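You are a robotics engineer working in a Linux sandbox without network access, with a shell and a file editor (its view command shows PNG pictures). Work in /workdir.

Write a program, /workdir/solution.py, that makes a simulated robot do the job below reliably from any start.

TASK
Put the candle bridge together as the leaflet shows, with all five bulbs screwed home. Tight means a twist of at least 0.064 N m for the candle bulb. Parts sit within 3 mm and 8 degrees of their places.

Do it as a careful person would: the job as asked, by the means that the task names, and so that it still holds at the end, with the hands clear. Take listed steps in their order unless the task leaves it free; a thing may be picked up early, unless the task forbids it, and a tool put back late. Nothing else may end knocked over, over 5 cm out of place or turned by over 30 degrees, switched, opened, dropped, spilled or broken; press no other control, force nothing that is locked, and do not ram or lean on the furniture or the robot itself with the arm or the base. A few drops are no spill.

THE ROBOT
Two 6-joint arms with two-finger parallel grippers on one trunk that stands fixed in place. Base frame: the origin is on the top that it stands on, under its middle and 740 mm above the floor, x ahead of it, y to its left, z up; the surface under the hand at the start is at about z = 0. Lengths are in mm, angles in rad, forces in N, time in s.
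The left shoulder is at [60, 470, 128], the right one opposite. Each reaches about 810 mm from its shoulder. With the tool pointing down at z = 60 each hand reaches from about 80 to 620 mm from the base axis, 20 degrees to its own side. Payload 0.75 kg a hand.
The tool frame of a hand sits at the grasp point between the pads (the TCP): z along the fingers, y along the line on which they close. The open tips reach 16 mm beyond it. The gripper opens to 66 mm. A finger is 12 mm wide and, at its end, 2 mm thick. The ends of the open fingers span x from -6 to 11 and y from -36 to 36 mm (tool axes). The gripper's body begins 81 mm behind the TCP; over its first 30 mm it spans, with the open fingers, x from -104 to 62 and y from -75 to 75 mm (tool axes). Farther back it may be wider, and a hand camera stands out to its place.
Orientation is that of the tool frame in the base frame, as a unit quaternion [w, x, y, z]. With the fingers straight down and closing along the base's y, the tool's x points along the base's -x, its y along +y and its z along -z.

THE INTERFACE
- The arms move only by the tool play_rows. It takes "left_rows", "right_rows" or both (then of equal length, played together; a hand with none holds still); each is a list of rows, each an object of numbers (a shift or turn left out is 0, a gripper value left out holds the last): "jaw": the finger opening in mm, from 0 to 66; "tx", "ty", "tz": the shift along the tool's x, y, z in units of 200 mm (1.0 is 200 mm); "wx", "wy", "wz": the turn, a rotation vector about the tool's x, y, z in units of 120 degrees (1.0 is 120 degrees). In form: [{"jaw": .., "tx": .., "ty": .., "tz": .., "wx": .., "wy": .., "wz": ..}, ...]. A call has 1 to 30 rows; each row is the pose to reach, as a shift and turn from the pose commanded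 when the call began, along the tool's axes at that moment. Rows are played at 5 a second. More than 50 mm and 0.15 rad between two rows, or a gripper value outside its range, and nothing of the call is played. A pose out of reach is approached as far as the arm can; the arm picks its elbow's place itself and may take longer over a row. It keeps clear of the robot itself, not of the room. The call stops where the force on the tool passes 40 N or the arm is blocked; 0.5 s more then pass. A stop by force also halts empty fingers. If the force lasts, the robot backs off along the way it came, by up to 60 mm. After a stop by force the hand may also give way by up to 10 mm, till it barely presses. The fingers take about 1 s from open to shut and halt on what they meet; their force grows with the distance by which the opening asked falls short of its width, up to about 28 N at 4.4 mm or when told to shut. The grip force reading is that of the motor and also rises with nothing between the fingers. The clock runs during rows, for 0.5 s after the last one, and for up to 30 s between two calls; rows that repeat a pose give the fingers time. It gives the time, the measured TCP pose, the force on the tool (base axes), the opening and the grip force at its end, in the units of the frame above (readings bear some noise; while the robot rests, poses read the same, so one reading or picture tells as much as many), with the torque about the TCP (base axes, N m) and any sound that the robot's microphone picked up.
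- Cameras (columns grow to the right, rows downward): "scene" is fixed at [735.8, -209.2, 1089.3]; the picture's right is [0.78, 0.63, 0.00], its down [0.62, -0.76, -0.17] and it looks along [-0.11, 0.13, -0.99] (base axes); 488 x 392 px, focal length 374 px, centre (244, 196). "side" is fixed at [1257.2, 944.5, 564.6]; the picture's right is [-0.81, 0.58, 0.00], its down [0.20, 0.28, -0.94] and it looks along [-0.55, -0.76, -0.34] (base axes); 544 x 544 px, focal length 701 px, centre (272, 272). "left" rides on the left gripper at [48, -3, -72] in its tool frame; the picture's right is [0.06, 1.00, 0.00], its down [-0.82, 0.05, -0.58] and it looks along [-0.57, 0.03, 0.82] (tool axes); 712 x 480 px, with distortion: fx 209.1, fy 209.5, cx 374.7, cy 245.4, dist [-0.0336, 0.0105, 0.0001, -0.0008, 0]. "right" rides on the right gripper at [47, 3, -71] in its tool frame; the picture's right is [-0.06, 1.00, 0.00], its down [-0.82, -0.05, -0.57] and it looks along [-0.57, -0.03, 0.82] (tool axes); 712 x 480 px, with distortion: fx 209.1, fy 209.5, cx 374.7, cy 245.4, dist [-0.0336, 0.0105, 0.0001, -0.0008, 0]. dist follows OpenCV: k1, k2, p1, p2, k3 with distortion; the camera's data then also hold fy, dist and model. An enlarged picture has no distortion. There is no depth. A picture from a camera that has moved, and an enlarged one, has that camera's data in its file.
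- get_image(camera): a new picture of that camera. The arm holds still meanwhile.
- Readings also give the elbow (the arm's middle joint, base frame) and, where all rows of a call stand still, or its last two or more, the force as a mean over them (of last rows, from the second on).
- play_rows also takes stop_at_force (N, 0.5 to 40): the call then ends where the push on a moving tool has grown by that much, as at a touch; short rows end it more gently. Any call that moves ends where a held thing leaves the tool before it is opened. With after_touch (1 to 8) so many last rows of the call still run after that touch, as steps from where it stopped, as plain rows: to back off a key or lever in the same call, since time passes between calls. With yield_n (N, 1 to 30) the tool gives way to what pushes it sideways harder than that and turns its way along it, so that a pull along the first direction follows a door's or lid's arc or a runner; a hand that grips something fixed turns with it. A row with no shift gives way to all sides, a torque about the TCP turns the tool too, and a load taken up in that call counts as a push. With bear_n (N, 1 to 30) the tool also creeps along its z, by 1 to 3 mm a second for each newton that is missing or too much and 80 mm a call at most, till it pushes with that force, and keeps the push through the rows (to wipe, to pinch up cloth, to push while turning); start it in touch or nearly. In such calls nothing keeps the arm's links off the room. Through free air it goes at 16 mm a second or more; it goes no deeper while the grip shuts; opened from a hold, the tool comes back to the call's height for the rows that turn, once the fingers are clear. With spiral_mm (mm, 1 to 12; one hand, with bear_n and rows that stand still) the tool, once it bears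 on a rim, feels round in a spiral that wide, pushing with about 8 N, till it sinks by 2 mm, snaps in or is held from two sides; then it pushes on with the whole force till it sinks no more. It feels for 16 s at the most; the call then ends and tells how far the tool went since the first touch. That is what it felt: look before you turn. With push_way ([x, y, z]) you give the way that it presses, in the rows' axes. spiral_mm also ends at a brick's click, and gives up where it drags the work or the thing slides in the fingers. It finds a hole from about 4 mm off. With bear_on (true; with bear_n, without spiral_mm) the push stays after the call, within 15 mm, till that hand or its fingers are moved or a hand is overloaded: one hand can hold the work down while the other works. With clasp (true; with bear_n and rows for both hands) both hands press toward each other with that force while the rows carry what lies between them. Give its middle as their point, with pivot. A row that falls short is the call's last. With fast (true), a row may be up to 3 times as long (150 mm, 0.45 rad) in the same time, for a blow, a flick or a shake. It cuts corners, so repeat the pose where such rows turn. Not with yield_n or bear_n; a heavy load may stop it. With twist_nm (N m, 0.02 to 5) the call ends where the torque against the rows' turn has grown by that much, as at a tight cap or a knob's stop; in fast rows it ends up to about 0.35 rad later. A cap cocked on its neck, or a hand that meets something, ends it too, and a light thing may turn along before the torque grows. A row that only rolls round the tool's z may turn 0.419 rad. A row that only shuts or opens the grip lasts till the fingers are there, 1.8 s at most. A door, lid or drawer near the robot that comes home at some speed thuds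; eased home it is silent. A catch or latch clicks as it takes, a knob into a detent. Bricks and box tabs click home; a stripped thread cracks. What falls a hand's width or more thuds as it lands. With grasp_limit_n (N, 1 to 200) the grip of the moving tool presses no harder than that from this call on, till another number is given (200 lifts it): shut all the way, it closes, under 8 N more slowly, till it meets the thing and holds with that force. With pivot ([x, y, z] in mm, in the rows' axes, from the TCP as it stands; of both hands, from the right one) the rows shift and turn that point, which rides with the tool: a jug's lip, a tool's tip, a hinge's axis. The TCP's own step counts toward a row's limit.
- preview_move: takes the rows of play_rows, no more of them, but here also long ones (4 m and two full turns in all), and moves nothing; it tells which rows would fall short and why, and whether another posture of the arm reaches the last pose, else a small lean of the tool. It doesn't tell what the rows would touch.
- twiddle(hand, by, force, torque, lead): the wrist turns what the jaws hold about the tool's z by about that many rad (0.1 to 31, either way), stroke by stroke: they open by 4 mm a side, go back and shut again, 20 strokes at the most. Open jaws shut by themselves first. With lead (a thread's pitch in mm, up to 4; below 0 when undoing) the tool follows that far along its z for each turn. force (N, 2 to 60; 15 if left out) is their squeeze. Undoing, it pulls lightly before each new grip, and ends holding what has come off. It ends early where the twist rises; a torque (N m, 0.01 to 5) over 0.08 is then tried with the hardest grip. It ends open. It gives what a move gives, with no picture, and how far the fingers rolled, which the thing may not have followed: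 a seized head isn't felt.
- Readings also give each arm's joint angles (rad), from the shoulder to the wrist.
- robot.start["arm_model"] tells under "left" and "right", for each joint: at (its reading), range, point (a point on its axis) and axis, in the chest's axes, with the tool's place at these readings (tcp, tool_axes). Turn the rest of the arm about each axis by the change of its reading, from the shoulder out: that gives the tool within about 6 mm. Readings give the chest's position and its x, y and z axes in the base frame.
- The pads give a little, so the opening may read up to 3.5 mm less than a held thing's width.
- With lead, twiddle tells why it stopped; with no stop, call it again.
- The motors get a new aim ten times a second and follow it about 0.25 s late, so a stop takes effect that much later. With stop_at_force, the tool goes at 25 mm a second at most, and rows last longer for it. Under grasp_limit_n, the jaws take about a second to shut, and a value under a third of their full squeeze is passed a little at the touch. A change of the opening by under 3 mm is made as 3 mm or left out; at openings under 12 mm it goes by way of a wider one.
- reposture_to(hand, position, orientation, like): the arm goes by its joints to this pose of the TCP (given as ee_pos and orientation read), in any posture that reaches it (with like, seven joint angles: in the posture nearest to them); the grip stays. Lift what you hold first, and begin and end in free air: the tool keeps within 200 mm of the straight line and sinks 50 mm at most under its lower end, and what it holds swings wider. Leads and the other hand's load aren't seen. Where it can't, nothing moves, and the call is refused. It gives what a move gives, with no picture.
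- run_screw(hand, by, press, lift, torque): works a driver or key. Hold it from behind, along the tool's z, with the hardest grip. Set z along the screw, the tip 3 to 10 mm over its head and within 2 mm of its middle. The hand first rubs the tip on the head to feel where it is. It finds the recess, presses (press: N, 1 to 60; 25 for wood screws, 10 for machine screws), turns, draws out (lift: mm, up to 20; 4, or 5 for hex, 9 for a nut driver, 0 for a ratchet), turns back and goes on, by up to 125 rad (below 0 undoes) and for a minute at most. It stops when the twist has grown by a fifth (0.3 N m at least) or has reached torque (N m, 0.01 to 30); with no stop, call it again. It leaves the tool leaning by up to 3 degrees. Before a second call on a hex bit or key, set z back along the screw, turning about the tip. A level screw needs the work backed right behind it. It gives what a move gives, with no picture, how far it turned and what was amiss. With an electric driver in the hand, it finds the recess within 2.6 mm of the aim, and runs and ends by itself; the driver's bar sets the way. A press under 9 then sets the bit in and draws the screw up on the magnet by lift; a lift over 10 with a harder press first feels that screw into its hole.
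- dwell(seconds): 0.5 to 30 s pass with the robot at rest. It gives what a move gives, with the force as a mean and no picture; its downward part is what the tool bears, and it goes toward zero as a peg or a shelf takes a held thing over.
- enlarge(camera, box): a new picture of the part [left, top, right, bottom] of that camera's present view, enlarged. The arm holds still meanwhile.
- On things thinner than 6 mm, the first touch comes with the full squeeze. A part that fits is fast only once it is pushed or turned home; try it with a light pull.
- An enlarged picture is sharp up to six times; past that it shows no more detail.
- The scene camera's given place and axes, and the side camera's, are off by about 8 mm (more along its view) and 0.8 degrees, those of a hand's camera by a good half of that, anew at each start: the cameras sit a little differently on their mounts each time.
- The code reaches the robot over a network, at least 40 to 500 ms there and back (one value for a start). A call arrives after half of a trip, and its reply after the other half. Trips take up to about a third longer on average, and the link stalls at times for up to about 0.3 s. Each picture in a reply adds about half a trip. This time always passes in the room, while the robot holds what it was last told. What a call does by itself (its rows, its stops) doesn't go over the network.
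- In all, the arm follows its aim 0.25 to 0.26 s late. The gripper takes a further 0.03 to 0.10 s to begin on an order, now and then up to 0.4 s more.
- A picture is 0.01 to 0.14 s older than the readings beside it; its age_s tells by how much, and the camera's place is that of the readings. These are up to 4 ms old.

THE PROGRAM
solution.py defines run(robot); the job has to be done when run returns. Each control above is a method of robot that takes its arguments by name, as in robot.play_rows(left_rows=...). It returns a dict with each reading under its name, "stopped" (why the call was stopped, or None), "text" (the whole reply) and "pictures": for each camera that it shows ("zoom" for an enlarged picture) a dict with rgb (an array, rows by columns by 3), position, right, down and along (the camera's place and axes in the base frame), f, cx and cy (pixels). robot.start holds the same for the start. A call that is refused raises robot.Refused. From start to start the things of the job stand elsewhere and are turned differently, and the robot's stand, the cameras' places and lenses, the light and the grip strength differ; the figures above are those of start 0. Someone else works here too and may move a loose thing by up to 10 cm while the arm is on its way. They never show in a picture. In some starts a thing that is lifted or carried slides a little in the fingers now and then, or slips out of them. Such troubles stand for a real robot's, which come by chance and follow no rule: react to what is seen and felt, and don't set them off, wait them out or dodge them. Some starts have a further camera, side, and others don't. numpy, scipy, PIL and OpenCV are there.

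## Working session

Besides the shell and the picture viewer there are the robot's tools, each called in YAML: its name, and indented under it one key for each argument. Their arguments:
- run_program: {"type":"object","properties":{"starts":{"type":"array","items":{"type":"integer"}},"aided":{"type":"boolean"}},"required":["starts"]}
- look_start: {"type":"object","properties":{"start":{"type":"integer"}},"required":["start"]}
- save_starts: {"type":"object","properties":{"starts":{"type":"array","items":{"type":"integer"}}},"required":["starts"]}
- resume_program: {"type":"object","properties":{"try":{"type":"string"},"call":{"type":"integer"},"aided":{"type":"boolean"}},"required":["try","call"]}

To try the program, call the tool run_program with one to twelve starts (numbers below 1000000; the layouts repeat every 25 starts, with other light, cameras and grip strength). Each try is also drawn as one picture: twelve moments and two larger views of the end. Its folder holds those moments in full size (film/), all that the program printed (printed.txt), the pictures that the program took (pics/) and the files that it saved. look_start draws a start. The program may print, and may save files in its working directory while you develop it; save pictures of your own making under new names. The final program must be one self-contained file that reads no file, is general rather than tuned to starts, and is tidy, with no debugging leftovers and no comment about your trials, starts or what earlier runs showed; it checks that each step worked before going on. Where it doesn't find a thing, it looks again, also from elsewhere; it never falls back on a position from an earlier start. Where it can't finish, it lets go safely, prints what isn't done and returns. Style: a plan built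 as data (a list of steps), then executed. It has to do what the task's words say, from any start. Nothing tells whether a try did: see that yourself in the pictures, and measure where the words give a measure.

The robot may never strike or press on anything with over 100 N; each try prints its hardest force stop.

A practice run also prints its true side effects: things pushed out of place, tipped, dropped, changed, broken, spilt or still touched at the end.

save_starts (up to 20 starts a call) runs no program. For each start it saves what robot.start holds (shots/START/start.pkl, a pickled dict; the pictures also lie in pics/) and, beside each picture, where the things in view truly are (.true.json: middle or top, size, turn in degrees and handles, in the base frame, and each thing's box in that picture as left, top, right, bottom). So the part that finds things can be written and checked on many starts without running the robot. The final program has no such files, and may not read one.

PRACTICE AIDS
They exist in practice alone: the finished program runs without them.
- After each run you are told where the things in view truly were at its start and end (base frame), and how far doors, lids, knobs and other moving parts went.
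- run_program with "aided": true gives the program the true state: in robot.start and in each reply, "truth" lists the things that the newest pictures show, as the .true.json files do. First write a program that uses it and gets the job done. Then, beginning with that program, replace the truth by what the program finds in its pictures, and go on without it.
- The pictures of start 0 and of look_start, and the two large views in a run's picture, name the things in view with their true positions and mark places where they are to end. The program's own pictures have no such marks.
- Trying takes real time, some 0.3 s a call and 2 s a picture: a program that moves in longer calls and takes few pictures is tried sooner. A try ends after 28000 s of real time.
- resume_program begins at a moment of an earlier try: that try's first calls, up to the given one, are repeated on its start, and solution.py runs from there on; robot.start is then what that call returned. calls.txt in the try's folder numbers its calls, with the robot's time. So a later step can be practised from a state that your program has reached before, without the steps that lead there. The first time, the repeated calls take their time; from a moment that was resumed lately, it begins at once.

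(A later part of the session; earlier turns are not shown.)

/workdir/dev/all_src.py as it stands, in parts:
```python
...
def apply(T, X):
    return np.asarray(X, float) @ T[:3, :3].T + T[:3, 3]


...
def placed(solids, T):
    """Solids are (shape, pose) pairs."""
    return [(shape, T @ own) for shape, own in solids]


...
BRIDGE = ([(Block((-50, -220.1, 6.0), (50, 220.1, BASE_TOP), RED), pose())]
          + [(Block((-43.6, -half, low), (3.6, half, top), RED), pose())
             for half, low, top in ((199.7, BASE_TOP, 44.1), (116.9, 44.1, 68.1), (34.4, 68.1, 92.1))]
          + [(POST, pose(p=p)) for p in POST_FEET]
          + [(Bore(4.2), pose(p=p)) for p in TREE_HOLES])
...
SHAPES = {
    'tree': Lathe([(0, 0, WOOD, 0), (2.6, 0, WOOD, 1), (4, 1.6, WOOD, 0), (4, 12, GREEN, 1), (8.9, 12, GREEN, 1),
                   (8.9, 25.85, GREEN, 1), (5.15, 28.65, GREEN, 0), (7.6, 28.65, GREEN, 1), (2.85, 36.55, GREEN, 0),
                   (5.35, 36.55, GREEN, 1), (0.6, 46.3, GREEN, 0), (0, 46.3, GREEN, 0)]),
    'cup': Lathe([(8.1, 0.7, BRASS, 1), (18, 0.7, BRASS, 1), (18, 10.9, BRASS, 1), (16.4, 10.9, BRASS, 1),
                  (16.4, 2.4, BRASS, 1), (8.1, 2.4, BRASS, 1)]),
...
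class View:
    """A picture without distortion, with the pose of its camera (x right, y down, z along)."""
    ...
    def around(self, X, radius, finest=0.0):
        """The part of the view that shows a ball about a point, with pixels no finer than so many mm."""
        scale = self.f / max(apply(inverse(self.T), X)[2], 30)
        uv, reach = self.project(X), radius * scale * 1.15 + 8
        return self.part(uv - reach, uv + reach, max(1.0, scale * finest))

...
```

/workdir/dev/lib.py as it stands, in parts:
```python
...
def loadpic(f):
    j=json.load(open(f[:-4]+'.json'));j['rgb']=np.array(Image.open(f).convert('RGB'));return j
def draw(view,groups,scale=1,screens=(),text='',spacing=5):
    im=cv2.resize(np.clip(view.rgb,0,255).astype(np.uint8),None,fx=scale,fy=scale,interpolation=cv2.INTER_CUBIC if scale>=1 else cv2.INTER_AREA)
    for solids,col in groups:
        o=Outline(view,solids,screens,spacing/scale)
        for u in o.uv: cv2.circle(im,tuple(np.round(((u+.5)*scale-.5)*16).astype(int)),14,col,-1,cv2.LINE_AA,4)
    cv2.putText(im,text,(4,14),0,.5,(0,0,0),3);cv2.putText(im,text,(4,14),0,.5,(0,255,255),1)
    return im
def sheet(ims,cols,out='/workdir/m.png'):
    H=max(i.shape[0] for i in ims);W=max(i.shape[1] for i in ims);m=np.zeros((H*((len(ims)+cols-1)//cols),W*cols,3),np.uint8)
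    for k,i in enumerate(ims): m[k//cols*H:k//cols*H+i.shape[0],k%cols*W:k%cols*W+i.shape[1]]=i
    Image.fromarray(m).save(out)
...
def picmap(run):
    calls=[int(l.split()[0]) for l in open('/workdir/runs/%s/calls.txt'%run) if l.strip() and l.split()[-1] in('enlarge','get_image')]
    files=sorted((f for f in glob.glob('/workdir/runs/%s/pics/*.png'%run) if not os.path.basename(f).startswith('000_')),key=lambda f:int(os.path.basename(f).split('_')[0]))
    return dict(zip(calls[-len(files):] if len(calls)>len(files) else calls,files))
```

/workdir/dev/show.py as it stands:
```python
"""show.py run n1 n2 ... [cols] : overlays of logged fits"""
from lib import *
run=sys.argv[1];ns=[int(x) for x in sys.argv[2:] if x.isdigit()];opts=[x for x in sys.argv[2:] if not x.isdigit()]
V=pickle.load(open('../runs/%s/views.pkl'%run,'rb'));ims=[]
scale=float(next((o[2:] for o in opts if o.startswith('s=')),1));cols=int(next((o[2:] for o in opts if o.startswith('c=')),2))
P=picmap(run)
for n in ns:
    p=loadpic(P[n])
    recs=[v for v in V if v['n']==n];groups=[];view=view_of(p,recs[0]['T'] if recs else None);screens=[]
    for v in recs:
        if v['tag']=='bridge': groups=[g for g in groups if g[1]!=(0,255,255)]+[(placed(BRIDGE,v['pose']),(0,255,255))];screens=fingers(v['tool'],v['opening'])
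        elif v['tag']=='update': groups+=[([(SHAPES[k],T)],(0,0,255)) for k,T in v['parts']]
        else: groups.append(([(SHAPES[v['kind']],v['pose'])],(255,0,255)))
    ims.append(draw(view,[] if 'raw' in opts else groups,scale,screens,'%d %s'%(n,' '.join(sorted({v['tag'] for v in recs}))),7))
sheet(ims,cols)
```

```bash
cd /workdir; W=200 dev/L 032_start101 40 135 | grep -v "check_seats.* n0 " | cut -c1-200 | head -110
```

```text
 41 79 bridge n625 f0.80 l0.69 [0.4 0.5 0.1] [ 0. -0. 0.1]
 44 89 bridge n660 f0.80 l0.74 [ 1.2 -1.9 -0.9] [ 0.1 0.1 -0.1]
 46 96 bridge n649 f0.81 l0.72 [ 0.4 -0.4 0.1] [ 0.1 -0. 0. ]
 48 103 bridge n785 f0.81 l0.71 [-0.6 0.1 -0. ] [ 0. -0.2 -0. ]
 50 109 bridge n670 f0.77 l0.70 [-0.6 -0.8 -0.6] [ 0.1 -0.1 0. ]
 50 109 CAL right [ 18.6 -0.3 -1.7 -26.3 26.3 -36.6 -3.6 1.2 0.1 -4.5 2.5 -2.3 16.1 -13.5 -0.4 -5. 0.7] [ 97. 102.6 100.6]
 50 109 TAKE left tree [586.4 199.2 23.1] tilt0 h20/35 jaw31 > bridge[-20 0] 5.7 cpu10
 53 121 update [('tree', [586, 199, 23], 0, 0.61)]
 53 121 pinpoint tree n74 f0.80 l0.69 [-0.9 -0.2 0.7] 0.2 [585.4 199.1 23.9] tilt0
 55 124 pinpoint tree n158 f0.84 l0.78 [-0.4 -0.1 0.4] 0.3 [585. 199. 24.3] tilt0
 62 133 ease 15.1/0.5/2/1 9.8/0.3/2/0 4.9/0.2/2/0 0.7/0.4/1/1 -0.4/0.6/2/0 -1.3/0.7/0/2 miss [-0.6 -0.4 -1.3] F [-1.1, 2.2, -0.3]
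 63 134 grip 0 16.8 Tq [0.01, 0.07, 0.01] F [2.0, 0.6, 0.6]
 65 136 check_grip tree n122 f0.70 l0.64 [-0.9 -1.8 -0.7] 1.1
 65 136 INSERT tree bridge[-20 0] h19/35 jaw31 q [-0.9 0.5 1.1 0. 0.9 0. ]
 67 141 check_grip tree n92 f0.74 l0.69 [ 0.1 -0.2 -0.2] 0.2
 67 141 bridge n618 f0.79 l0.73 [ 0.3 -0.3 -0.7] [-0.1 -0.1 0. ]
 69 144 check_grip tree n92 f0.73 l0.69 [ 0.2 -0.3 -0.2] 0.1
 69 144 bridge n768 f0.79 l0.70 [ 0.3 -0.4 -0.1] [-0. 0. -0.]
 84 163 ease 15.6/0.6/2/6 13.7/1.0/1/5 10.0/0.9/2/6 8.6/0.8/1/7 5.5/0.8/1/7 5.4/0.7/2/6 5.1/0.7/4/6 4.2/1.6/1/5 3.1/1.2/4/3 2.9/1.0/4/2 1.2/0.9/1/3 0.7/0.7/0/1 -0.2/0.7/1/3 -1.4/1.5/-2/5 miss [-1. 1.1
 85 163 check_grip tree n81 f0.71 l0.65 [-0.1 -0.1 0. ] 5.2
 93 173 ease 4.8/0.4/6/2 2.6/0.6/5/4 1.0/0.7/7/6 1.0/0.3/7/6 1.2/0.5/7/8 1.2/1.0/8/7 1.0/1.3/11/4 1.2/1.4/6/6 miss [ 1.1 -0.9 1.2] F [-4.1, 4.6, 6.0]
 93 173 let go, foot off rest [ 0.9 -0.4 0.1] F [-4.1, 4.6, 6.0]
 93 173 before opening Tq [0.2, 0.15, 0.03] F [-4.1, 4.6, 6.0]
 94 174 grip 32 31.6 Tq [0.07, 0.11, 0.05] F [0.3, -1.3, 1.3]
 96 176 bridge n711 f0.79 l0.72 [ 0. -0.6 -0.3] [-0.1 -0. -0.1]
 96 176 check_seats tree n86 f0.49 l0.39 [ 1.2 -0.7 0.3] 3.7
 96 176 seats False []
 96 176 TAKE right tree [447.2 -25.7 169.3] tilt3 h20/55 jaw31 > bridge[ 31 -42] 2.8 cpu13
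 99 190 bridge n488 f0.76 l0.57 [-0.1 -0.5 1. ] [-0.1 -0.3 0.1]
 99 190 pinpoint tree n72 f0.39 l0.18 [ 1.8 -0.2 -1.6] 4.1 [449.9 -26.6 167.6] tilt0
 99 190 update []
 99 190 PRINT Trouble while trying to put a tree in place 2: a tree is not where it was
 117 197 SURVEY {'bridge': ([467.0, -27.0], -2.1), 'rack': ([525.0, -346.0], 0.5), 'stand': ([518.0, 315.0], 0.9), 'leaflet': ([302.0, 6.0], 3.8), 'edge': ([738.0, 0.0], 0.0)} [4, 5, 5, 5]
 117 197 TAKE right tree [375.7 -28.8 23.2] tilt10 h20/35 jaw31 > bridge[ 31 -42] 3.7 cpu17
 119 216 update []
 119 216 pinpoint tree n70 f0.20 l0.08 [ 9.5 -3. 1.9] 5.6 [385.2 -31.8 25.1] tilt5
 119 216 PRINT Trouble while trying to put a tree in place 2: a tree is not where it was
```

```bash
cd /workdir/dev; python3 show.py 032_start101 85 96 99 119 c=2 2>&1 | tail -3; cat ../runs/032_start101/printed.txt | cut -c1-150 | head -20;  W=200 ./L 032_start101 117 118 | cut -c1-100 | head -8
```

```text
99 ! put a tree in place 2: a tree is not where it was
119 ! put a tree in place 2: a tree is not where it was
408 SEARCH tree
453 ! put a tree in place 4: no tree can be taken
471 SEARCH tree
516 ! put a tree in place 4: no tree can be taken
537 ! put a tree in place 4: a tree is not where it was
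573 SEARCH tree
618 ! put a tree in place 4: no tree can be taken
639 ! put a tree in place 4: a tree is not where it was
675 SEARCH tree
675 <run_path>.Abort
675 END cpu122 seated [3, 0, 0, 0] checked 3 tight 0
 117 197 SURVEY {'bridge': ([467.0, -27.0], -2.1), 'rack': ([525.0, -346.0], 0.5), 'stand': ([518.0,
 117 197 TAKE right tree [375.7 -28.8 23.2] tilt10 h20/35 jaw31 > bridge[ 31 -42] 3.7 cpu17
```

View /workdir/m.png

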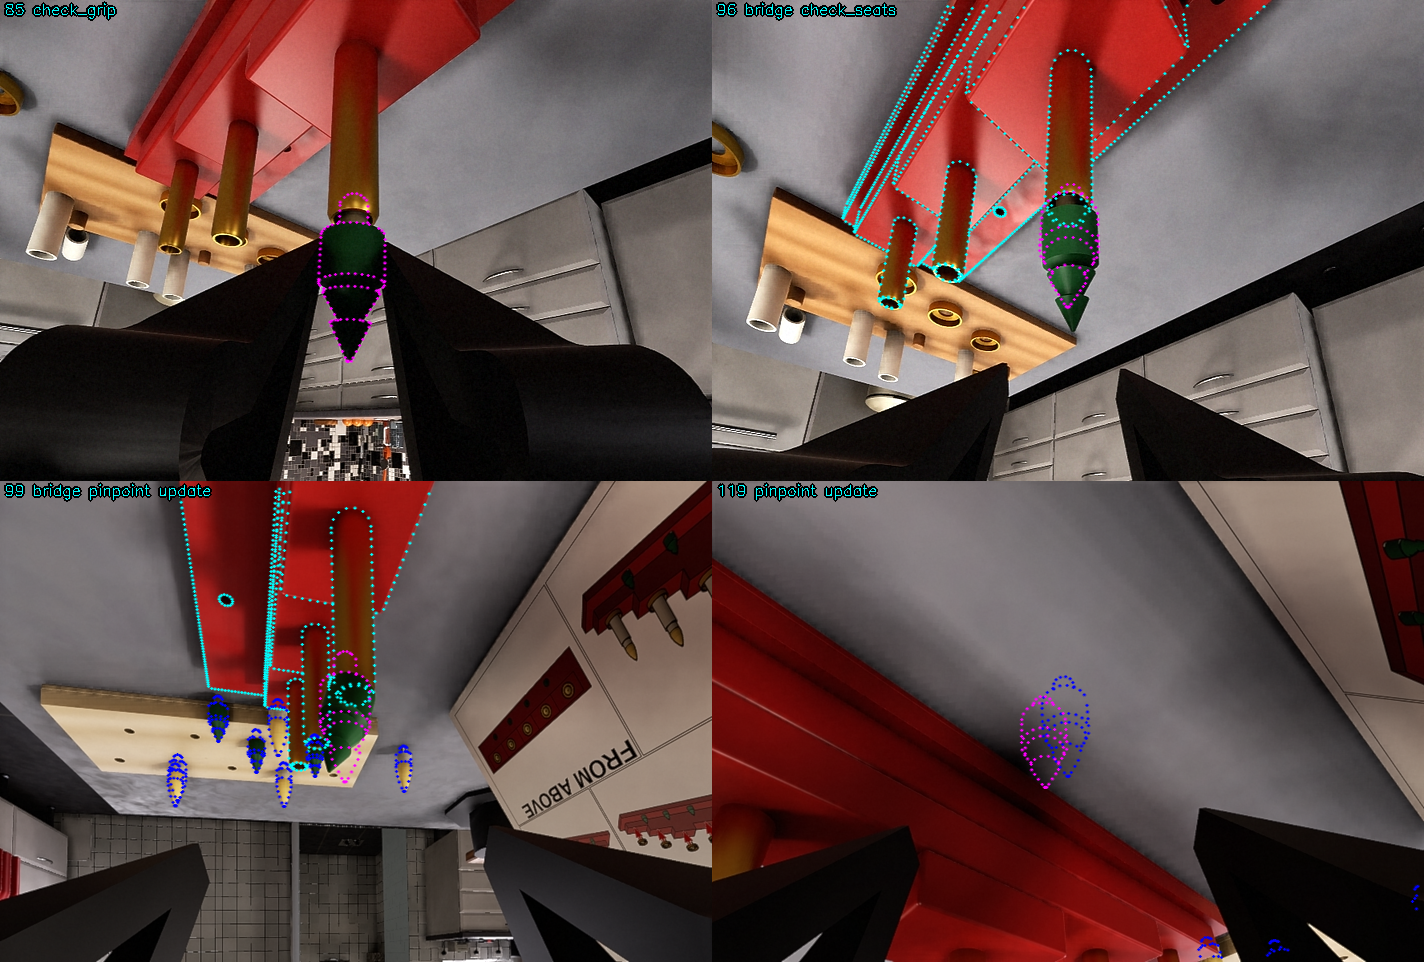

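```bash
cd /workdir; W=260 dev/L 032_start117 880 922 | grep -v "check_seats" | cut -c1-260 | tail -22; echo; W=260 dev/L 032_start113 1150 1200 | grep -v "check_seats\|bridge n" | cut -c1-200 | tail -42
```

```text
 889 1267 depth 10.16 [ 446.5 -170.9 108.7]
 891 1269 bridge n387 f0.78 l0.56 [-0.4 0.3 0.2] [-0.1 -0.1 -0. ]
 891 1269 seats True []
 891 1269 TAKE left bulb [572.2 341.4 37.7] tilt0 h23/45 jaw32 > bridge[-20 -82] 2.8 cpu80
 895 1285 update [('bulb', [573, 340, 37], 0, 0.68)]
 895 1285 pinpoint bulb n54 f0.77 l0.43 [-0.4 -0.7 0.9] 0.2 [573.4 339.9 38.6] tilt0
 897 1287 pinpoint bulb n136 f0.80 l0.69 [ 0.5 -0.2 -0.3] 0.3 [573.9 339.7 38.3] tilt0
 904 1295 ease 17.3/0.5/1/1 12.7/0.7/2/1 8.0/1.1/2/0 2.8/1.2/1/0 0.2/0.4/0/0 0.1/0.9/1/0 miss [-0.6 0.6 0.1] F [-0.1, 0.0, 1.0]
 905 1296 grip 0 16.5 Tq [-0.03, 0.16, 0.0] F [4.9, -3.2, 2.5]
 907 1298 check_grip bulb n105 f0.71 l0.65 [-0.2 -0.6 -0.7] 0.6
 907 1298 INSERT bulb bridge[-20 -82] h23/44 jaw32 q [-0.9 0.6 1.1 -0. 0.7 -0.2]
 909 1303 check_grip bulb n65 f0.80 l0.64 [ 0. 0.1 -0. ] 0.4
 909 1303 bridge n314 f0.78 l0.68 [-1. -0.9 0.2] [0.1 0.1 0.1]
 911 1306 check_grip bulb n75 f0.77 l0.71 [-0.4 0.6 0.2] 0.2
 911 1306 bridge n373 f0.70 l0.58 [ 1.1 -1.2 -1.1] [ 0.1 0.1 -0.4]
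 918 1314 REPLY stopped in row 2 (left hand): the force on the tool passed its limit at 40 N (the readings are from after the []
 918 1314 ease cut 8.1/1.2/2/1 6.3/0.4/1/0 6.2/0.6/3/1 5.7/0.9/6/2 5.2/1.1/6/2
 918 1314 PRINT Trouble while trying to put a bulb in place 2: the left arm was stopped: stopped in row 2 (left hand): the force on the tool passed its limit at 40 N (the readings are from after the stop); the commanded pose is now the measured one
 919 1315 grip 0 16.5 Tq [-0.13, -0.07, -0.06] F [-0.8, 3.3, -1.3]
 919 1315 INSERT bulb bridge[-20 -82] h23/44 jaw32 q [-0.9 0.6 1. -0.4 0.8 0.4]
 921 1317 check_grip bulb n68 f0.81 l0.68 [-0.4 1. 0.5] 2.1
 921 1317 bridge n313 f0.76 l0.61 [-4.2 0.7 -0.6] [-0. -0.3 -0.3]

1156 1696 before opening Tq [-0.08, -0.03, 0.12] F [-3.1, -11.0, -0.7]
1157 1697 grip 32 32.4 Tq [0.02, 0.03, 0.1] F [-5.1, -10.7, -2.0]
1157 1697 turned 2.30 of 2.30 False off [-2.4 2. 3.2]
1160 1705 settle [-0.1 0.1 -3.7] calls 2
1161 1705 bulb_depth bulb n92 f0.65 l0.52 [ 0.3 0. -0.8] 1.1
1161 1705 depth 8.31 [449.8 0.5 156.6]
1165 1709 settle [-0.2 -0.7 3.6] calls 4
1166 1711 grip 0 16.6 Tq [0.1, 0.02, -0.07] F [-0.2, -1.5, -0.6]
1167 1720 before opening Tq [-0.09, -0.05, 0.07] F [-5.1, -12.1, -1.0]
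1168 1721 grip 32 32.4 Tq [0.0, 0.01, 0.1] F [-5.7, -12.8, -3.3]
1168 1721 turned 2.30 of 2.30 False off [-1. 2.3 -1.1]
1170 1728 settle [-0.2 0.9 -0.6] calls 1
1171 1728 bulb_depth bulb n90 f0.66 l0.58 [ 0.1 -0.2 -0.5] 0.9
1171 1728 depth 8.79 [450. 0.9 156.3]
1175 1731 settle [ 1.1 0.3 -1.4] calls 4
1176 1733 grip 0 16.4 Tq [-0.21, 0.08, -0.02] F [10.1, 6.9, 2.6]
1177 1744 before opening Tq [0.16, -0.03, 0.12] F [-3.6, -10.8, -1.7]
1178 1745 grip 32 32.4 Tq [0.01, 0.08, 0.04] F [-3.7, -9.3, -1.5]
1178 1745 turned 2.30 of 2.30 False off [-2.2 0.9 2.6]
1180 1752 settle [-0.2 -0.2 1.6] calls 1
1181 1752 bulb_depth bulb n88 f0.72 l0.61 [-0.3 -0.5 0.1] 0.6
1181 1752 depth 8.65 [450.4 0.9 155.7]
1185 1756 settle [ 0.5 -1.1 -3.8] calls 4
1186 1757 grip 0 19.6 Tq [-0.01, -0.06, -0.07] F [-3.6, -2.6, 1.0]
1186 1757 PRINT Trouble while trying to screw bulb 3 home: the fingers missed the bulb
1186 1757 before opening Tq [-0.01, -0.06, -0.07] F [-3.6, -2.6, 1.0]
1187 1759 grip 30 29.6 Tq [0.03, -0.12, 0.02] F [-10.6, -7.1, -3.1]
1187 1759 SCREW bridge[-20 0]
1187 1759 stroke right h19/45 from -243 arc 132
1189 1762 bulb_depth bulb n76 f0.82 l0.74 [-0.6 -0.4 -1.4] 0.5
1189 1762 depth 10.10 [450.7 0.1 157.6]
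1191 1765 settle [-0.2 0.7 0.3] calls 2
1192 1765 bulb_depth bulb n90 f0.72 l0.64 [0.4 0.1 0.8] 0.5
1192 1765 depth 9.33 [449.8 0.2 156.4]
1194 1767 settle [-0.5 -0.4 0.2] calls 2
1195 1768 grip 0 16.6 Tq [-0.12, 0.05, 0.06] F [3.0, 1.0, 3.5]
1196 1774 before opening Tq [0.08, 0.02, 0.29] F [-3.6, -10.0, -3.9]
1197 1775 grip 32 32.4 Tq [-0.03, 0.1, 0.01] F [-0.5, -0.9, 1.3]
1197 1775 turned 2.30 of 2.30 False off [-1.9 1.1 3.6]
1199 1782 settle [-0.5 0.1 1.9] calls 1
1200 1782 bulb_depth bulb n86 f0.69 l0.53 [ 0.1 -0.3 0.5] 1.2
1200 1782 depth 8.78 [449.7 1.9 154.9]
```

```bash
cd /workdir; W=330 dev/L 032_start121 176 420 | grep -v "check_seats" | cut -c1-300 | head -90
```

```text
 176 325 grip 25 24.5 Tq [0.04, 0.06, 0.05] F [1.8, 1.2, 1.1]
 178 327 bridge n1438 f0.67 l0.51 [ 0.5 -1.3 0.5] [0.1 0.3 0.2]
 178 327 seats True []
 178 327 TAKE left tree [429.6 293.7 31.1] tilt0 h24/55 jaw31 > bridge[31 42] 3.9 cpu19
 182 343 update [('tree', [429, 293, 31], 0, 0.8), ('tree', [420, 230, 23], 3, 0.45)]
 182 343 pinpoint tree n70 f0.82 l0.72 [-0.7 2.4 1.2] 0.7 [428.9 296.1 32.3] tilt0
 184 346 pinpoint tree n164 f0.82 l0.77 [ 0.5 -0.9 -0.2] 0.5 [429.5 295.2 32.1] tilt0
 191 357 ease 17.2/1.3/2/0 11.3/0.8/2/1 8.2/1.0/2/0 2.8/0.4/2/1 -0.6/0.5/2/0 -0.8/0.3/1/1 miss [-0. 0.3 -0.8] F [-1.3, 0.7, 1.2]
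 192 359 grip 0 16.6 Tq [0.09, -0.01, 0.03] F [0.0, -0.9, 0.4]
 194 361 check_grip tree n173 f0.68 l0.47 [-2. 0.6 -1.2] 0.5
 194 361 INSERT tree bridge[31 42] h25/55 jaw31 q [-0.5 1. 0.9 -1. 1.4 1.7]
 196 366 check_grip tree n124 f0.70 l0.57 [0.2 0.4 0.2] 0.9
 196 366 bridge n931 f0.76 l0.66 [ 0.1 -0.2 0.1] [ 0.2 0. -0. ]
 198 370 check_grip tree n124 f0.72 l0.67 [0.1 0.1 0.1] 0.7
 198 370 bridge n902 f0.80 l0.60 [0.1 0.8 0.4] [ 0.4 -0.2 -0.1]
 208 385 ease 12.1/1.2/1/3 11.8/1.2/1/2 7.7/0.5/1/3 5.2/0.5/1/4 4.1/0.3/2/3 4.0/0.7/3/4 4.0/0.8/5/11 4.0/1.1/5/5 4.0/1.2/0/6 miss [ 0.4 -1.2 4. ] F [-5.7, 2.9, 0.9]
 209 385 check_grip tree n124 f0.71 l0.67 [0.2 0.2 0.2] 1.2
 213 390 check_grip tree n124 f0.69 l0.64 [0.1 0.1 0.1] 0.8
 213 390 bridge n901 f0.79 l0.71 [0.2 0.7 0.1] [ 0.5 -0.2 -0.1]
 227 411 ease 12.9/1.2/0/3 11.8/2.1/0/6 11.4/1.4/0/3 10.0/0.4/0/8 8.6/0.3/1/5 6.6/0.7/1/4 3.5/0.7/2/11 3.1/1.0/3/3 3.1/0.5/4/10 3.1/0.5/3/2 2.8/1.2/4/2 2.8/1.7/5/1 2.7/2.0/0/4 miss [-1.2 -1.7 2.7] F [-4.1, 1.5, 0.3]
 228 411 check_grip tree n120 f0.59 l0.48 [-0.1 -0.3 0.3] 8.4
 232 416 check_grip tree n131 f0.59 l0.48 [ 0.1 0.1 -0.1] 0.6
 232 416 bridge n1090 f0.77 l0.59 [ 0.1 0. -0.2] [ 0. -0. -0.]
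 245 436 ease 12.4/0.3/1/6 11.6/0.5/0/9 10.4/0.8/2/8 10.8/1.8/0/0 10.4/1.9/2/0 6.5/0.9/1/5 4.2/0.5/2/0 4.2/0.5/2/3 4.1/0.4/5/12 4.2/1.0/3/2 4.2/1.4/6/4 4.2/1.4/1/1 miss [ 0.9 -1.1 4.2] F [1.2, -1.1, 1.0]
 246 436 check_grip tree n119 f0.56 l0.46 [ 0.3 1.1 -0.5] 3.1
 250 441 check_grip tree n131 f0.57 l0.51 [-0.1 -0.8 0.4] 2.5
 250 441 bridge n1061 f0.77 l0.73 [-0.2 -0.3 -0.1] [-0. -0.3 -0. ]
 263 460 ease 11.8/0.8/0/4 11.7/0.9/1/0 8.8/1.2/1/5 8.2/1.1/1/3 6.5/1.1/1/5 4.1/0.2/2/2 4.1/0.2/4/3 4.1/0.4/4/4 4.2/1.0/4/3 4.2/1.4/4/1 4.2/1.4/7/3 4.2/1.5/1/0 miss [ 0.6 -1.3 4.2] F [-0.3, -0.2, 1.2]
 264 460 check_grip tree n137 f0.60 l0.53 [ 0.2 0. -0. ] 0.6
 268 466 check_grip tree n131 f0.57 l0.47 [-0.3 -0.8 0.4] 2.2
 268 466 bridge n1069 f0.78 l0.72 [-0.2 -0. -0.2] [-0.1 -0.1 -0. ]
 279 483 ease 12.6/1.2/1/4 12.2/1.3/1/3 9.4/0.9/1/0 5.4/0.8/1/7 5.2/0.6/0/4 4.2/0.6/2/9 4.2/0.6/5/10 4.1/0.8/4/5 3.8/2.1/6/1 3.8/2.1/1/3 miss [ 0.4 -2.1 3.8] F [3.0, -1.0, 1.1]
 280 483 check_grip tree n140 f0.60 l0.52 [-0.2 -0.7 0.1] 1.2
 284 488 check_grip tree n131 f0.59 l0.48 [-0.1 -0.7 0.5] 1.6
 284 488 bridge n1057 f0.79 l0.75 [-0.3 -0.6 -0.4] [-0.1 -0.2 0. ]
 296 506 ease 12.8/0.8/1/2 12.5/0.9/1/1 11.4/0.7/1/0 10.1/0.6/1/4 4.7/1.6/0/10 4.3/0.7/0/4 4.3/0.9/1/2 4.3/1.1/3/1 4.2/1.3/4/9 4.2/1.3/6/0 4.3/1.7/0/4 miss [ 1. -1.4 4.3] F [4.8, -0.9, 0.2]
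 297 506 check_grip tree n134 f0.60 l0.55 [-0. -0.2 0.2] 0.8
 300 512 PRINT Trouble while trying to put a tree in place 3: the tree does not go in
 301 513 grip 0 16.5 Tq [0.05, 0.03, -0.08] F [-1.8, 0.2, 1.2]
 301 513 INSERT tree bridge[31 42] h25/67 jaw31 q [-0.5 1.1 0.8 -1.2 1.5 1.8]
 303 516 check_grip tree n119 f0.65 l0.50 [-0.2 -0.8 0.5] 1.4
 303 516 bridge n985 f0.83 l0.69 [0.4 0. 0.2] [ 0.2 0.1 -0.1]
 305 520 check_grip tree n131 f0.59 l0.49 [-0.3 -1.1 0.5] 1.1
 305 520 bridge n1091 f0.74 l0.63 [-0.5 -0.6 -0.4] [-0.1 -0.2 0. ]
 317 538 ease 11.5/1.0/2/2 9.3/0.5/1/4 6.9/0.7/1/8 4.4/0.5/1/10 4.4/0.6/1/9 4.3/1.0/2/10 4.3/1.0/2/0 4.2/1.0/4/4 4.2/1.1/4/10 4.2/1.1/6/8 4.4/0.4/1/10 miss [-0.1 -0.4 4.4] F [-10.0, 4.1, 1.4]
 318 538 check_grip tree n125 f0.59 l0.49 [-0.3 -0.9 0.4] 0.8
 322 543 check_grip tree n125 f0.57 l0.52 [-0.2 -0.8 0.4] 1.0
 322 543 bridge n1090 f0.75 l0.60 [-0.3 -0.6 -0.4] [-0. -0.2 -0. ]
 337 565 ease 16.1/0.2/1/2 12.4/0.6/1/3 8.4/1.0/1/6 4.8/0.9/2/10 4.1/0.9/2/11 4.0/2.9/4/4 4.1/2.6/2/5 4.1/2.4/3/10 3.9/1.9/3/12 3.9/1.7/3/10 3.8/1.6/5/9 3.9/1.5/5/5 3.9/1.5/5/0 5.4/2.5/0/2 miss [ 1.6 -1.9 5.4] F [-1.6, 1.7, 0.0]
 338 565 check_grip tree n125 f0.59 l0.53 [-0.3 -0.9 0.5] 0.6
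 342 571 check_grip tree n128 f0.60 l0.52 [-0.2 -0.8 0.6] 1.3
 342 571 bridge n1097 f0.76 l0.66 [-0. -0. -0.3] [-0. -0.2 0. ]
 353 587 ease 10.1/1.2/0/12 9.0/1.4/1/8 7.7/1.2/1/3 6.8/0.9/1/0 4.3/0.2/2/11 4.2/0.2/3/0 4.1/0.3/4/1 4.1/0.4/4/0 4.2/0.5/5/2 4.2/0.5/1/0 miss [ 0. -0.5 4.2] F [-0.1, -0.1, 1.7]
 354 587 check_grip tree n128 f0.60 l0.53 [-0.2 -0.7 0.5] 1.1
 358 592 check_grip tree n131 f0.57 l0.49 [-0.3 -1. 0.5] 1.2
 358 592 bridge n1082 f0.76 l0.65 [-0. -0.3 -0.2] [-0. -0.2 -0. ]
 369 609 ease 10.7/0.8/0/1 9.3/1.1/2/1 5.4/1.2/2/8 2.7/0.9/2/12 2.5/0.5/3/10 2.5/0.4/3/3 2.5/0.4/3/5 2.5/0.2/4/5 2.4/0.4/6/7 3.2/1.0/0/2 miss [-0. -1. 3.2] F [-2.2, 1.7, -0.1]
 370 609 check_grip tree n136 f0.65 l0.53 [-0.3 -0.9 0.6] 1.5
 374 615 check_grip tree n140 f0.68 l0.55 [-0.2 -0.9 0.7] 1.5
 374 615 bridge n1085 f0.75 l0.52 [-0.4 -1. -0.6] [-0.1 -0.2 0.1]
 384 629 ease 9.4/0.9/0/6 8.1/0.9/0/3 7.2/0.5/0/4 4.4/0.4/2/10 4.4/0.4/2/10 4.3/0.7/4/10 4.3/1.0/4/6 4.3/1.2/5/7 4.8/0.9/0/9 miss [-0.2 -0.9 4.8] F [-8.8, 3.7, 0.8]
 385 629 check_grip tree n142 f0.65 l0.51 [-0.2 -0.8 0.7] 1.3
 389 634 check_grip tree n142 f0.68 l0.55 [-0.2 -0.8 0.6] 1.4
 389 634 bridge n1065 f0.77 l0.59 [-0.5 -0.7 -0.5] [-0.1 -0.1 0.1]
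 402 654 ease 8.8/1.9/-2/7 8.6/1.7/0/6 9.0/1.8/0/11 8.1/2.2/0/2 5.6/1.2/1/1 5.5/0.7/1/0 4.5/0.3/1/4 4.3/0.3/3/1 4.3/0.3/4/3 4.3/0.3/4/2 4.2/0.4/5/4 4.2/0.6/0/5 miss [ 0.5 -0.2 4.2] F [-4.8, 2.6, -0.1]
 403 654 check_grip tree n137 f0.65 l0.53 [-0.2 -0.7 0.6] 1.3
 406 659 PRINT Trouble while trying to put a tree in place 3: the tree does not go in
 407 660 grip 0 16.5 Tq [-0.04, 0.02, 0.11] F [-9.8, 4.5, 2.0]
 407 660 INSERT tree bridge[31 42] h25/68 jaw31 q [-0.5 1. 0.9 -1.3 1.4 1.9]
 409 663 check_grip tree n132 f0.67 l0.53 [-0. -0.6 0.6] 1.4
 409 663 bridge n994 f0.81 l0.63 [ 0.2 0.4 -0.1] [ 0.3 0.1 -0.1]
 411 667 check_grip tree n141 f0.65 l0.52 [-0.1 -0.7 0.7] 1.2
 411 667 bridge n1075 f0.77 l0.62 [-0.3 -0.2 -0.5] [-0.1 -0.1 0. ]
```

```bash
cd /workdir/dev; cat > zoomv.py <<'E'
from lib import *
run=sys.argv[1];P=picmap(run);V=pickle.load(open('../runs/%s/views.pkl'%run,'rb'));ims=[]
for n in map(int,sys.argv[2:]):
    v=[v for v in V if v['n']==n and 'kind' in v][-1];b=[v for v in V if v['n']<=n and v['tag']=='bridge'][-1]
    view=View(loadpic(P[n])['rgb'],v['f'],v['middle'],v['T'],v['balance']);sh=SHAPES[v['kind']]
    view=view.around(apply(v['pose'],(0,0,6)),27);view.pixels=np.uint8(255*(view.pixels/255)**.7)
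    ims.append(draw(view,[([(sh,v['pose'])],(255,0,255)),(placed(BRIDGE,b['pose']),(0,255,255))],520/view.height,(),str(n),14))
sheet(ims,4)
E
python3 zoomv.py 032_start121 198 209 232 246 264 280 297 354
```

```text
(no output)
```

View /workdir/m.png

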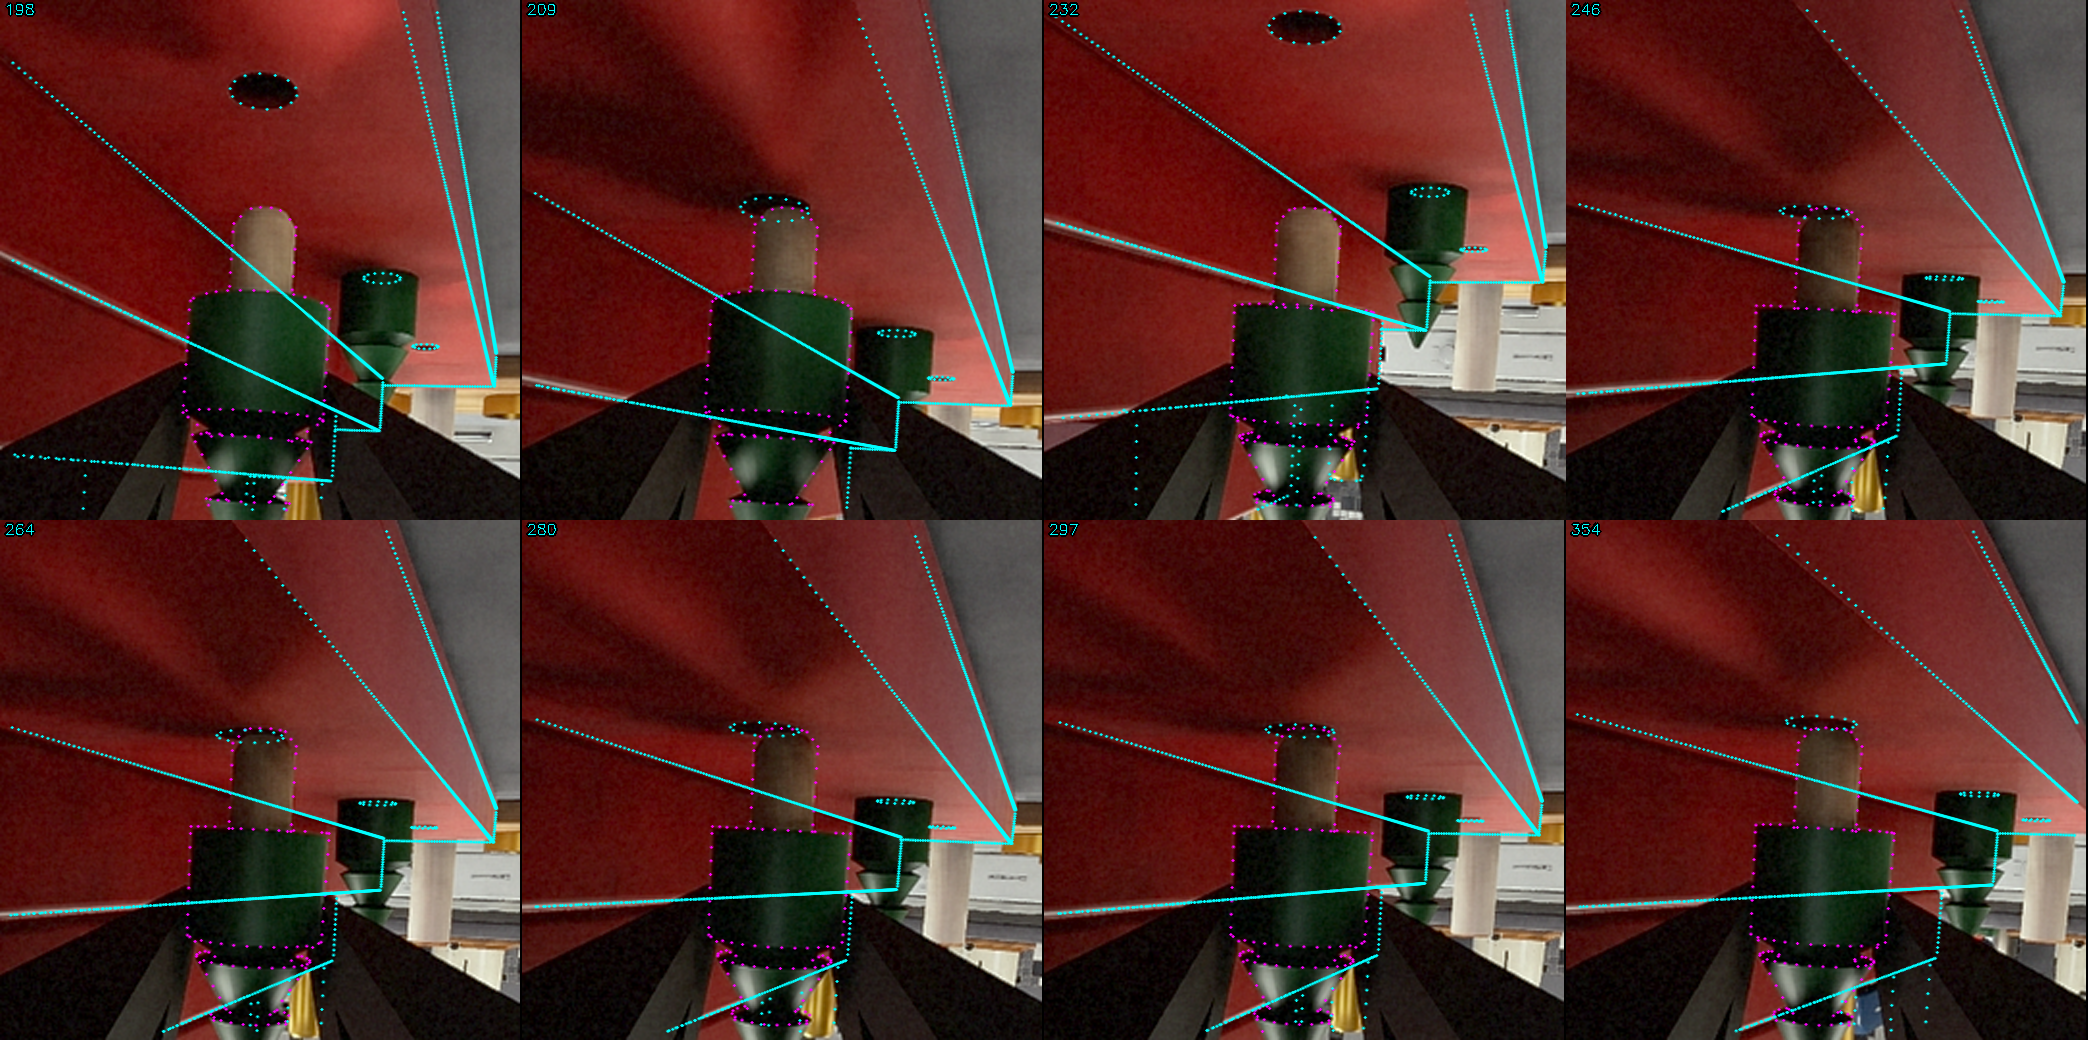

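```bash
cd /workdir; cat dev/ins.py | head -40; python3 dev/ins.py 032 | tail -40
```

```text
import re,sys,glob
rows=[]
for f in sorted(glob.glob('/workdir/runs/%s_start*/log.txt'%sys.argv[1])):
    cur=None
    for l in open(f):
        if 'INSERT' in l:
            p=l.split();cur=dict(run=f.split('/')[3],n=p[0],kind=p[3],g=re.search(r'h\d+/-?\d+\S*',l).group(0),q=l.split(' q ')[1].strip(),e=[]);rows.append(cur)
        elif cur and ' ease ' in l and 'miss' in l:
            s=[x.split('/') for x in l.split('ease')[1].split('miss')[0].split()];cur['e'].append((float(s[-1][0]),max(int(x[2]) for x in s),float(s[0][0])))
        elif cur and 'let go' in l: cur['off']=l.split('rest')[1].split(' F')[0];cur=None
        elif cur and ('PRINT' in l or 'TAKE' in l): cur['off']='FAIL';cur=None
from collections import Counter
for k in('tree','cup','sleeve','bulb'):
    R=[r for r in rows if r['kind']==k];base=1 if k=='bulb' else 2
    print(k,len(R),Counter(len(r['e'])-base for r in R))
    for r in R:
        if len(r['e'])>base or r.get('off')=='FAIL': print('   ',r['run'][4:],r['n'],r['g'],' '.join('%.1f(%d)'%e[:2] for e in r['e']),r.get('off'))
    start101 187 h22/45 3.6(6) -0.2(4) 2.7(3)  [1.  0.1 2.8]
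    start101 244 h25/55 4.7(7) 8.6(6) 4.4(5) -0.9(4) 0.4(3)  [0.2 2.7 0.1]
    start103 186 h19/34 4.5(6) 4.6(5) 4.3(7) -0.4(1) 0.7(3)  [2.  0.6 1.9]
    start112 217 h21/35 3.7(7) 4.1(8) 5.4(9) 5.5(8) 1.1(2) 1.1(10)  [-0.3  0.1  0.9]
    start113 98 h19/54 3.1(6) -3.5(6) -0.1(2)  [-1.5 -1.3  0. ]
    start113 232 h21/35 3.2(9) -1.8(4) 1.2(6)  [ 0.  -0.8  0.6]
    start114 60 h24/35 3.4(6) 5.7(5) 6.1(6) -1.3(2) 1.2(5)  [-0.4  0.2 -0.7]
    start114 147 h20/54 3.6(5) 0.9(2) 0.0(2)  [1.9 1.2 0.4]
    start114 201 h26/56 4.3(5) 0.8(3) 0.3(3)  [ 0.6  2.6 -0.3]
    start114 265 h20/44 4.0(8) 2.9(8) 4.4(6) 0.2(3) -0.6(3)  [-0.3  1.6 -1.5]
    start114 350 h20/35 5.1(8) 4.7(8) 4.8(6) 0.3(2) 0.3(5)  [ 1.9 -0.   0.3]
    start114 476 h18/34 5.0(6) 4.8(7) 4.7(10) -0.2(2) -1.9(4)  [1.4 2.3 0.5]
    start115 101 h19/54 3.0(6) 5.1(6) 6.2(6) 3.9(5) 0.4(2) -0.4(2)  [-0.8 -0.9  0.7]
    start115 282 h21/44 4.0(7) -3.8(6) 0.6(9)  [ 0.7 -0.6  0.2]
    start116 103 h21/45 4.0(6) -3.8(8) -1.9(3)  [ 0.6 -0.7  1.8]
    start116 230 h19/45 3.7(5) 3.9(7) 3.8(7) -1.0(2) 1.4(0)  [ 0.4 -3.8  3.4]
    start117 174 h26/35 6.6(5) 5.5(7) 5.8(5) 6.5(7) -0.9(2) 0.8(7)  [ 0.1 -1.6  0. ]
    start117 1457 h18/55 4.6(5) -1.1(2) 0.2(4)  [-0.7 -0.2  3.1]
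    start118 134 h23/54 4.2(6) 0.6(2) -0.1(2)  [0.4 0.6 3.5]
    start119 102 h21/55 1.9(6) 1.9(6) 4.2(6) -0.7(3) -0.1(4)  [ 0.5 -2.2 -0.6]
    start119 274 h19/35 4.3(8) 4.5(8) 4.4(8) 4.5(10) 5.0(7) 4.8(10) FAIL
    start119 369 h19/35 4.2(8) -1.6(5) -0.0(4)  [ 1.6 -2.7  1. ]
    start121 107 h22/55 5.5(7) 5.7(5) 5.5(7) -0.3(3) 1.1(5)  [ 1.8 -1.8  0.2]
    start121 194 h25/55 4.0(5) 2.7(5) 4.2(6) 4.2(7) 3.8(6) 4.3(6) FAIL
    start121 301 h25/67 4.4(6) 5.4(5) 4.2(5) 3.2(6) 4.8(5) 4.2(5) FAIL
    start121 407 h25/68 4.1(6) 4.0(5) 4.5(7) -0.0(2) 5.2(7)  [0.3 0.4 4. ]
    start123 99 h19/34 4.1(9) 3.9(5) 5.4(9) 4.9(6) 0.1(3) 0.3(6)  [-0.8 -1.1  1.1]
cup 55 Counter({0: 55})
sleeve 57 Counter({0: 50, 3: 4, 1: 2, -1: 1})
    start103 611 h42/51 -1.3(3) -0.3(3) -0.0(5) 11.2(7) 23.5(10) FAIL
    start103 722 h48/44 6.7(6) 5.9(7) 5.4(5) -1.5(3) -0.6(3)  [ 0.7  0.4 24.6]
    start113 646 h43/52 10.7(7) 6.2(6) 6.7(5) -2.0(4) -0.0(4)  [-0.7  0.2 14.6]
    start116 647 h48/47 6.0(5) -3.8(2) 0.7(5)  [-0.7  0.8 26.2]
    start118 568 h48/56 6.0(6) -1.4(1) 18.9(6)  [ 1.5  0.9 32.3]
    start118 628 h47/50 6.2(7) 3.0(7) 5.8(5) -2.1(2) -0.4(4)  [-0.8  0.3 19.6]
bulb 64 Counter({0: 60, 1: 3, -1: 1})
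    start113 1236 h17/12 3.5(5) 2.1(5)  [-1.4  0.4  1.3]
    start113 1363 h15/89 4.5(8) -0.0(4)  [-1.  -1.4 -0.3]
    start115 820 h19/43 5.9(7) 2.7(8)  [4.4 1.1 1.9]
    start117 907 h23/44  FAIL
```

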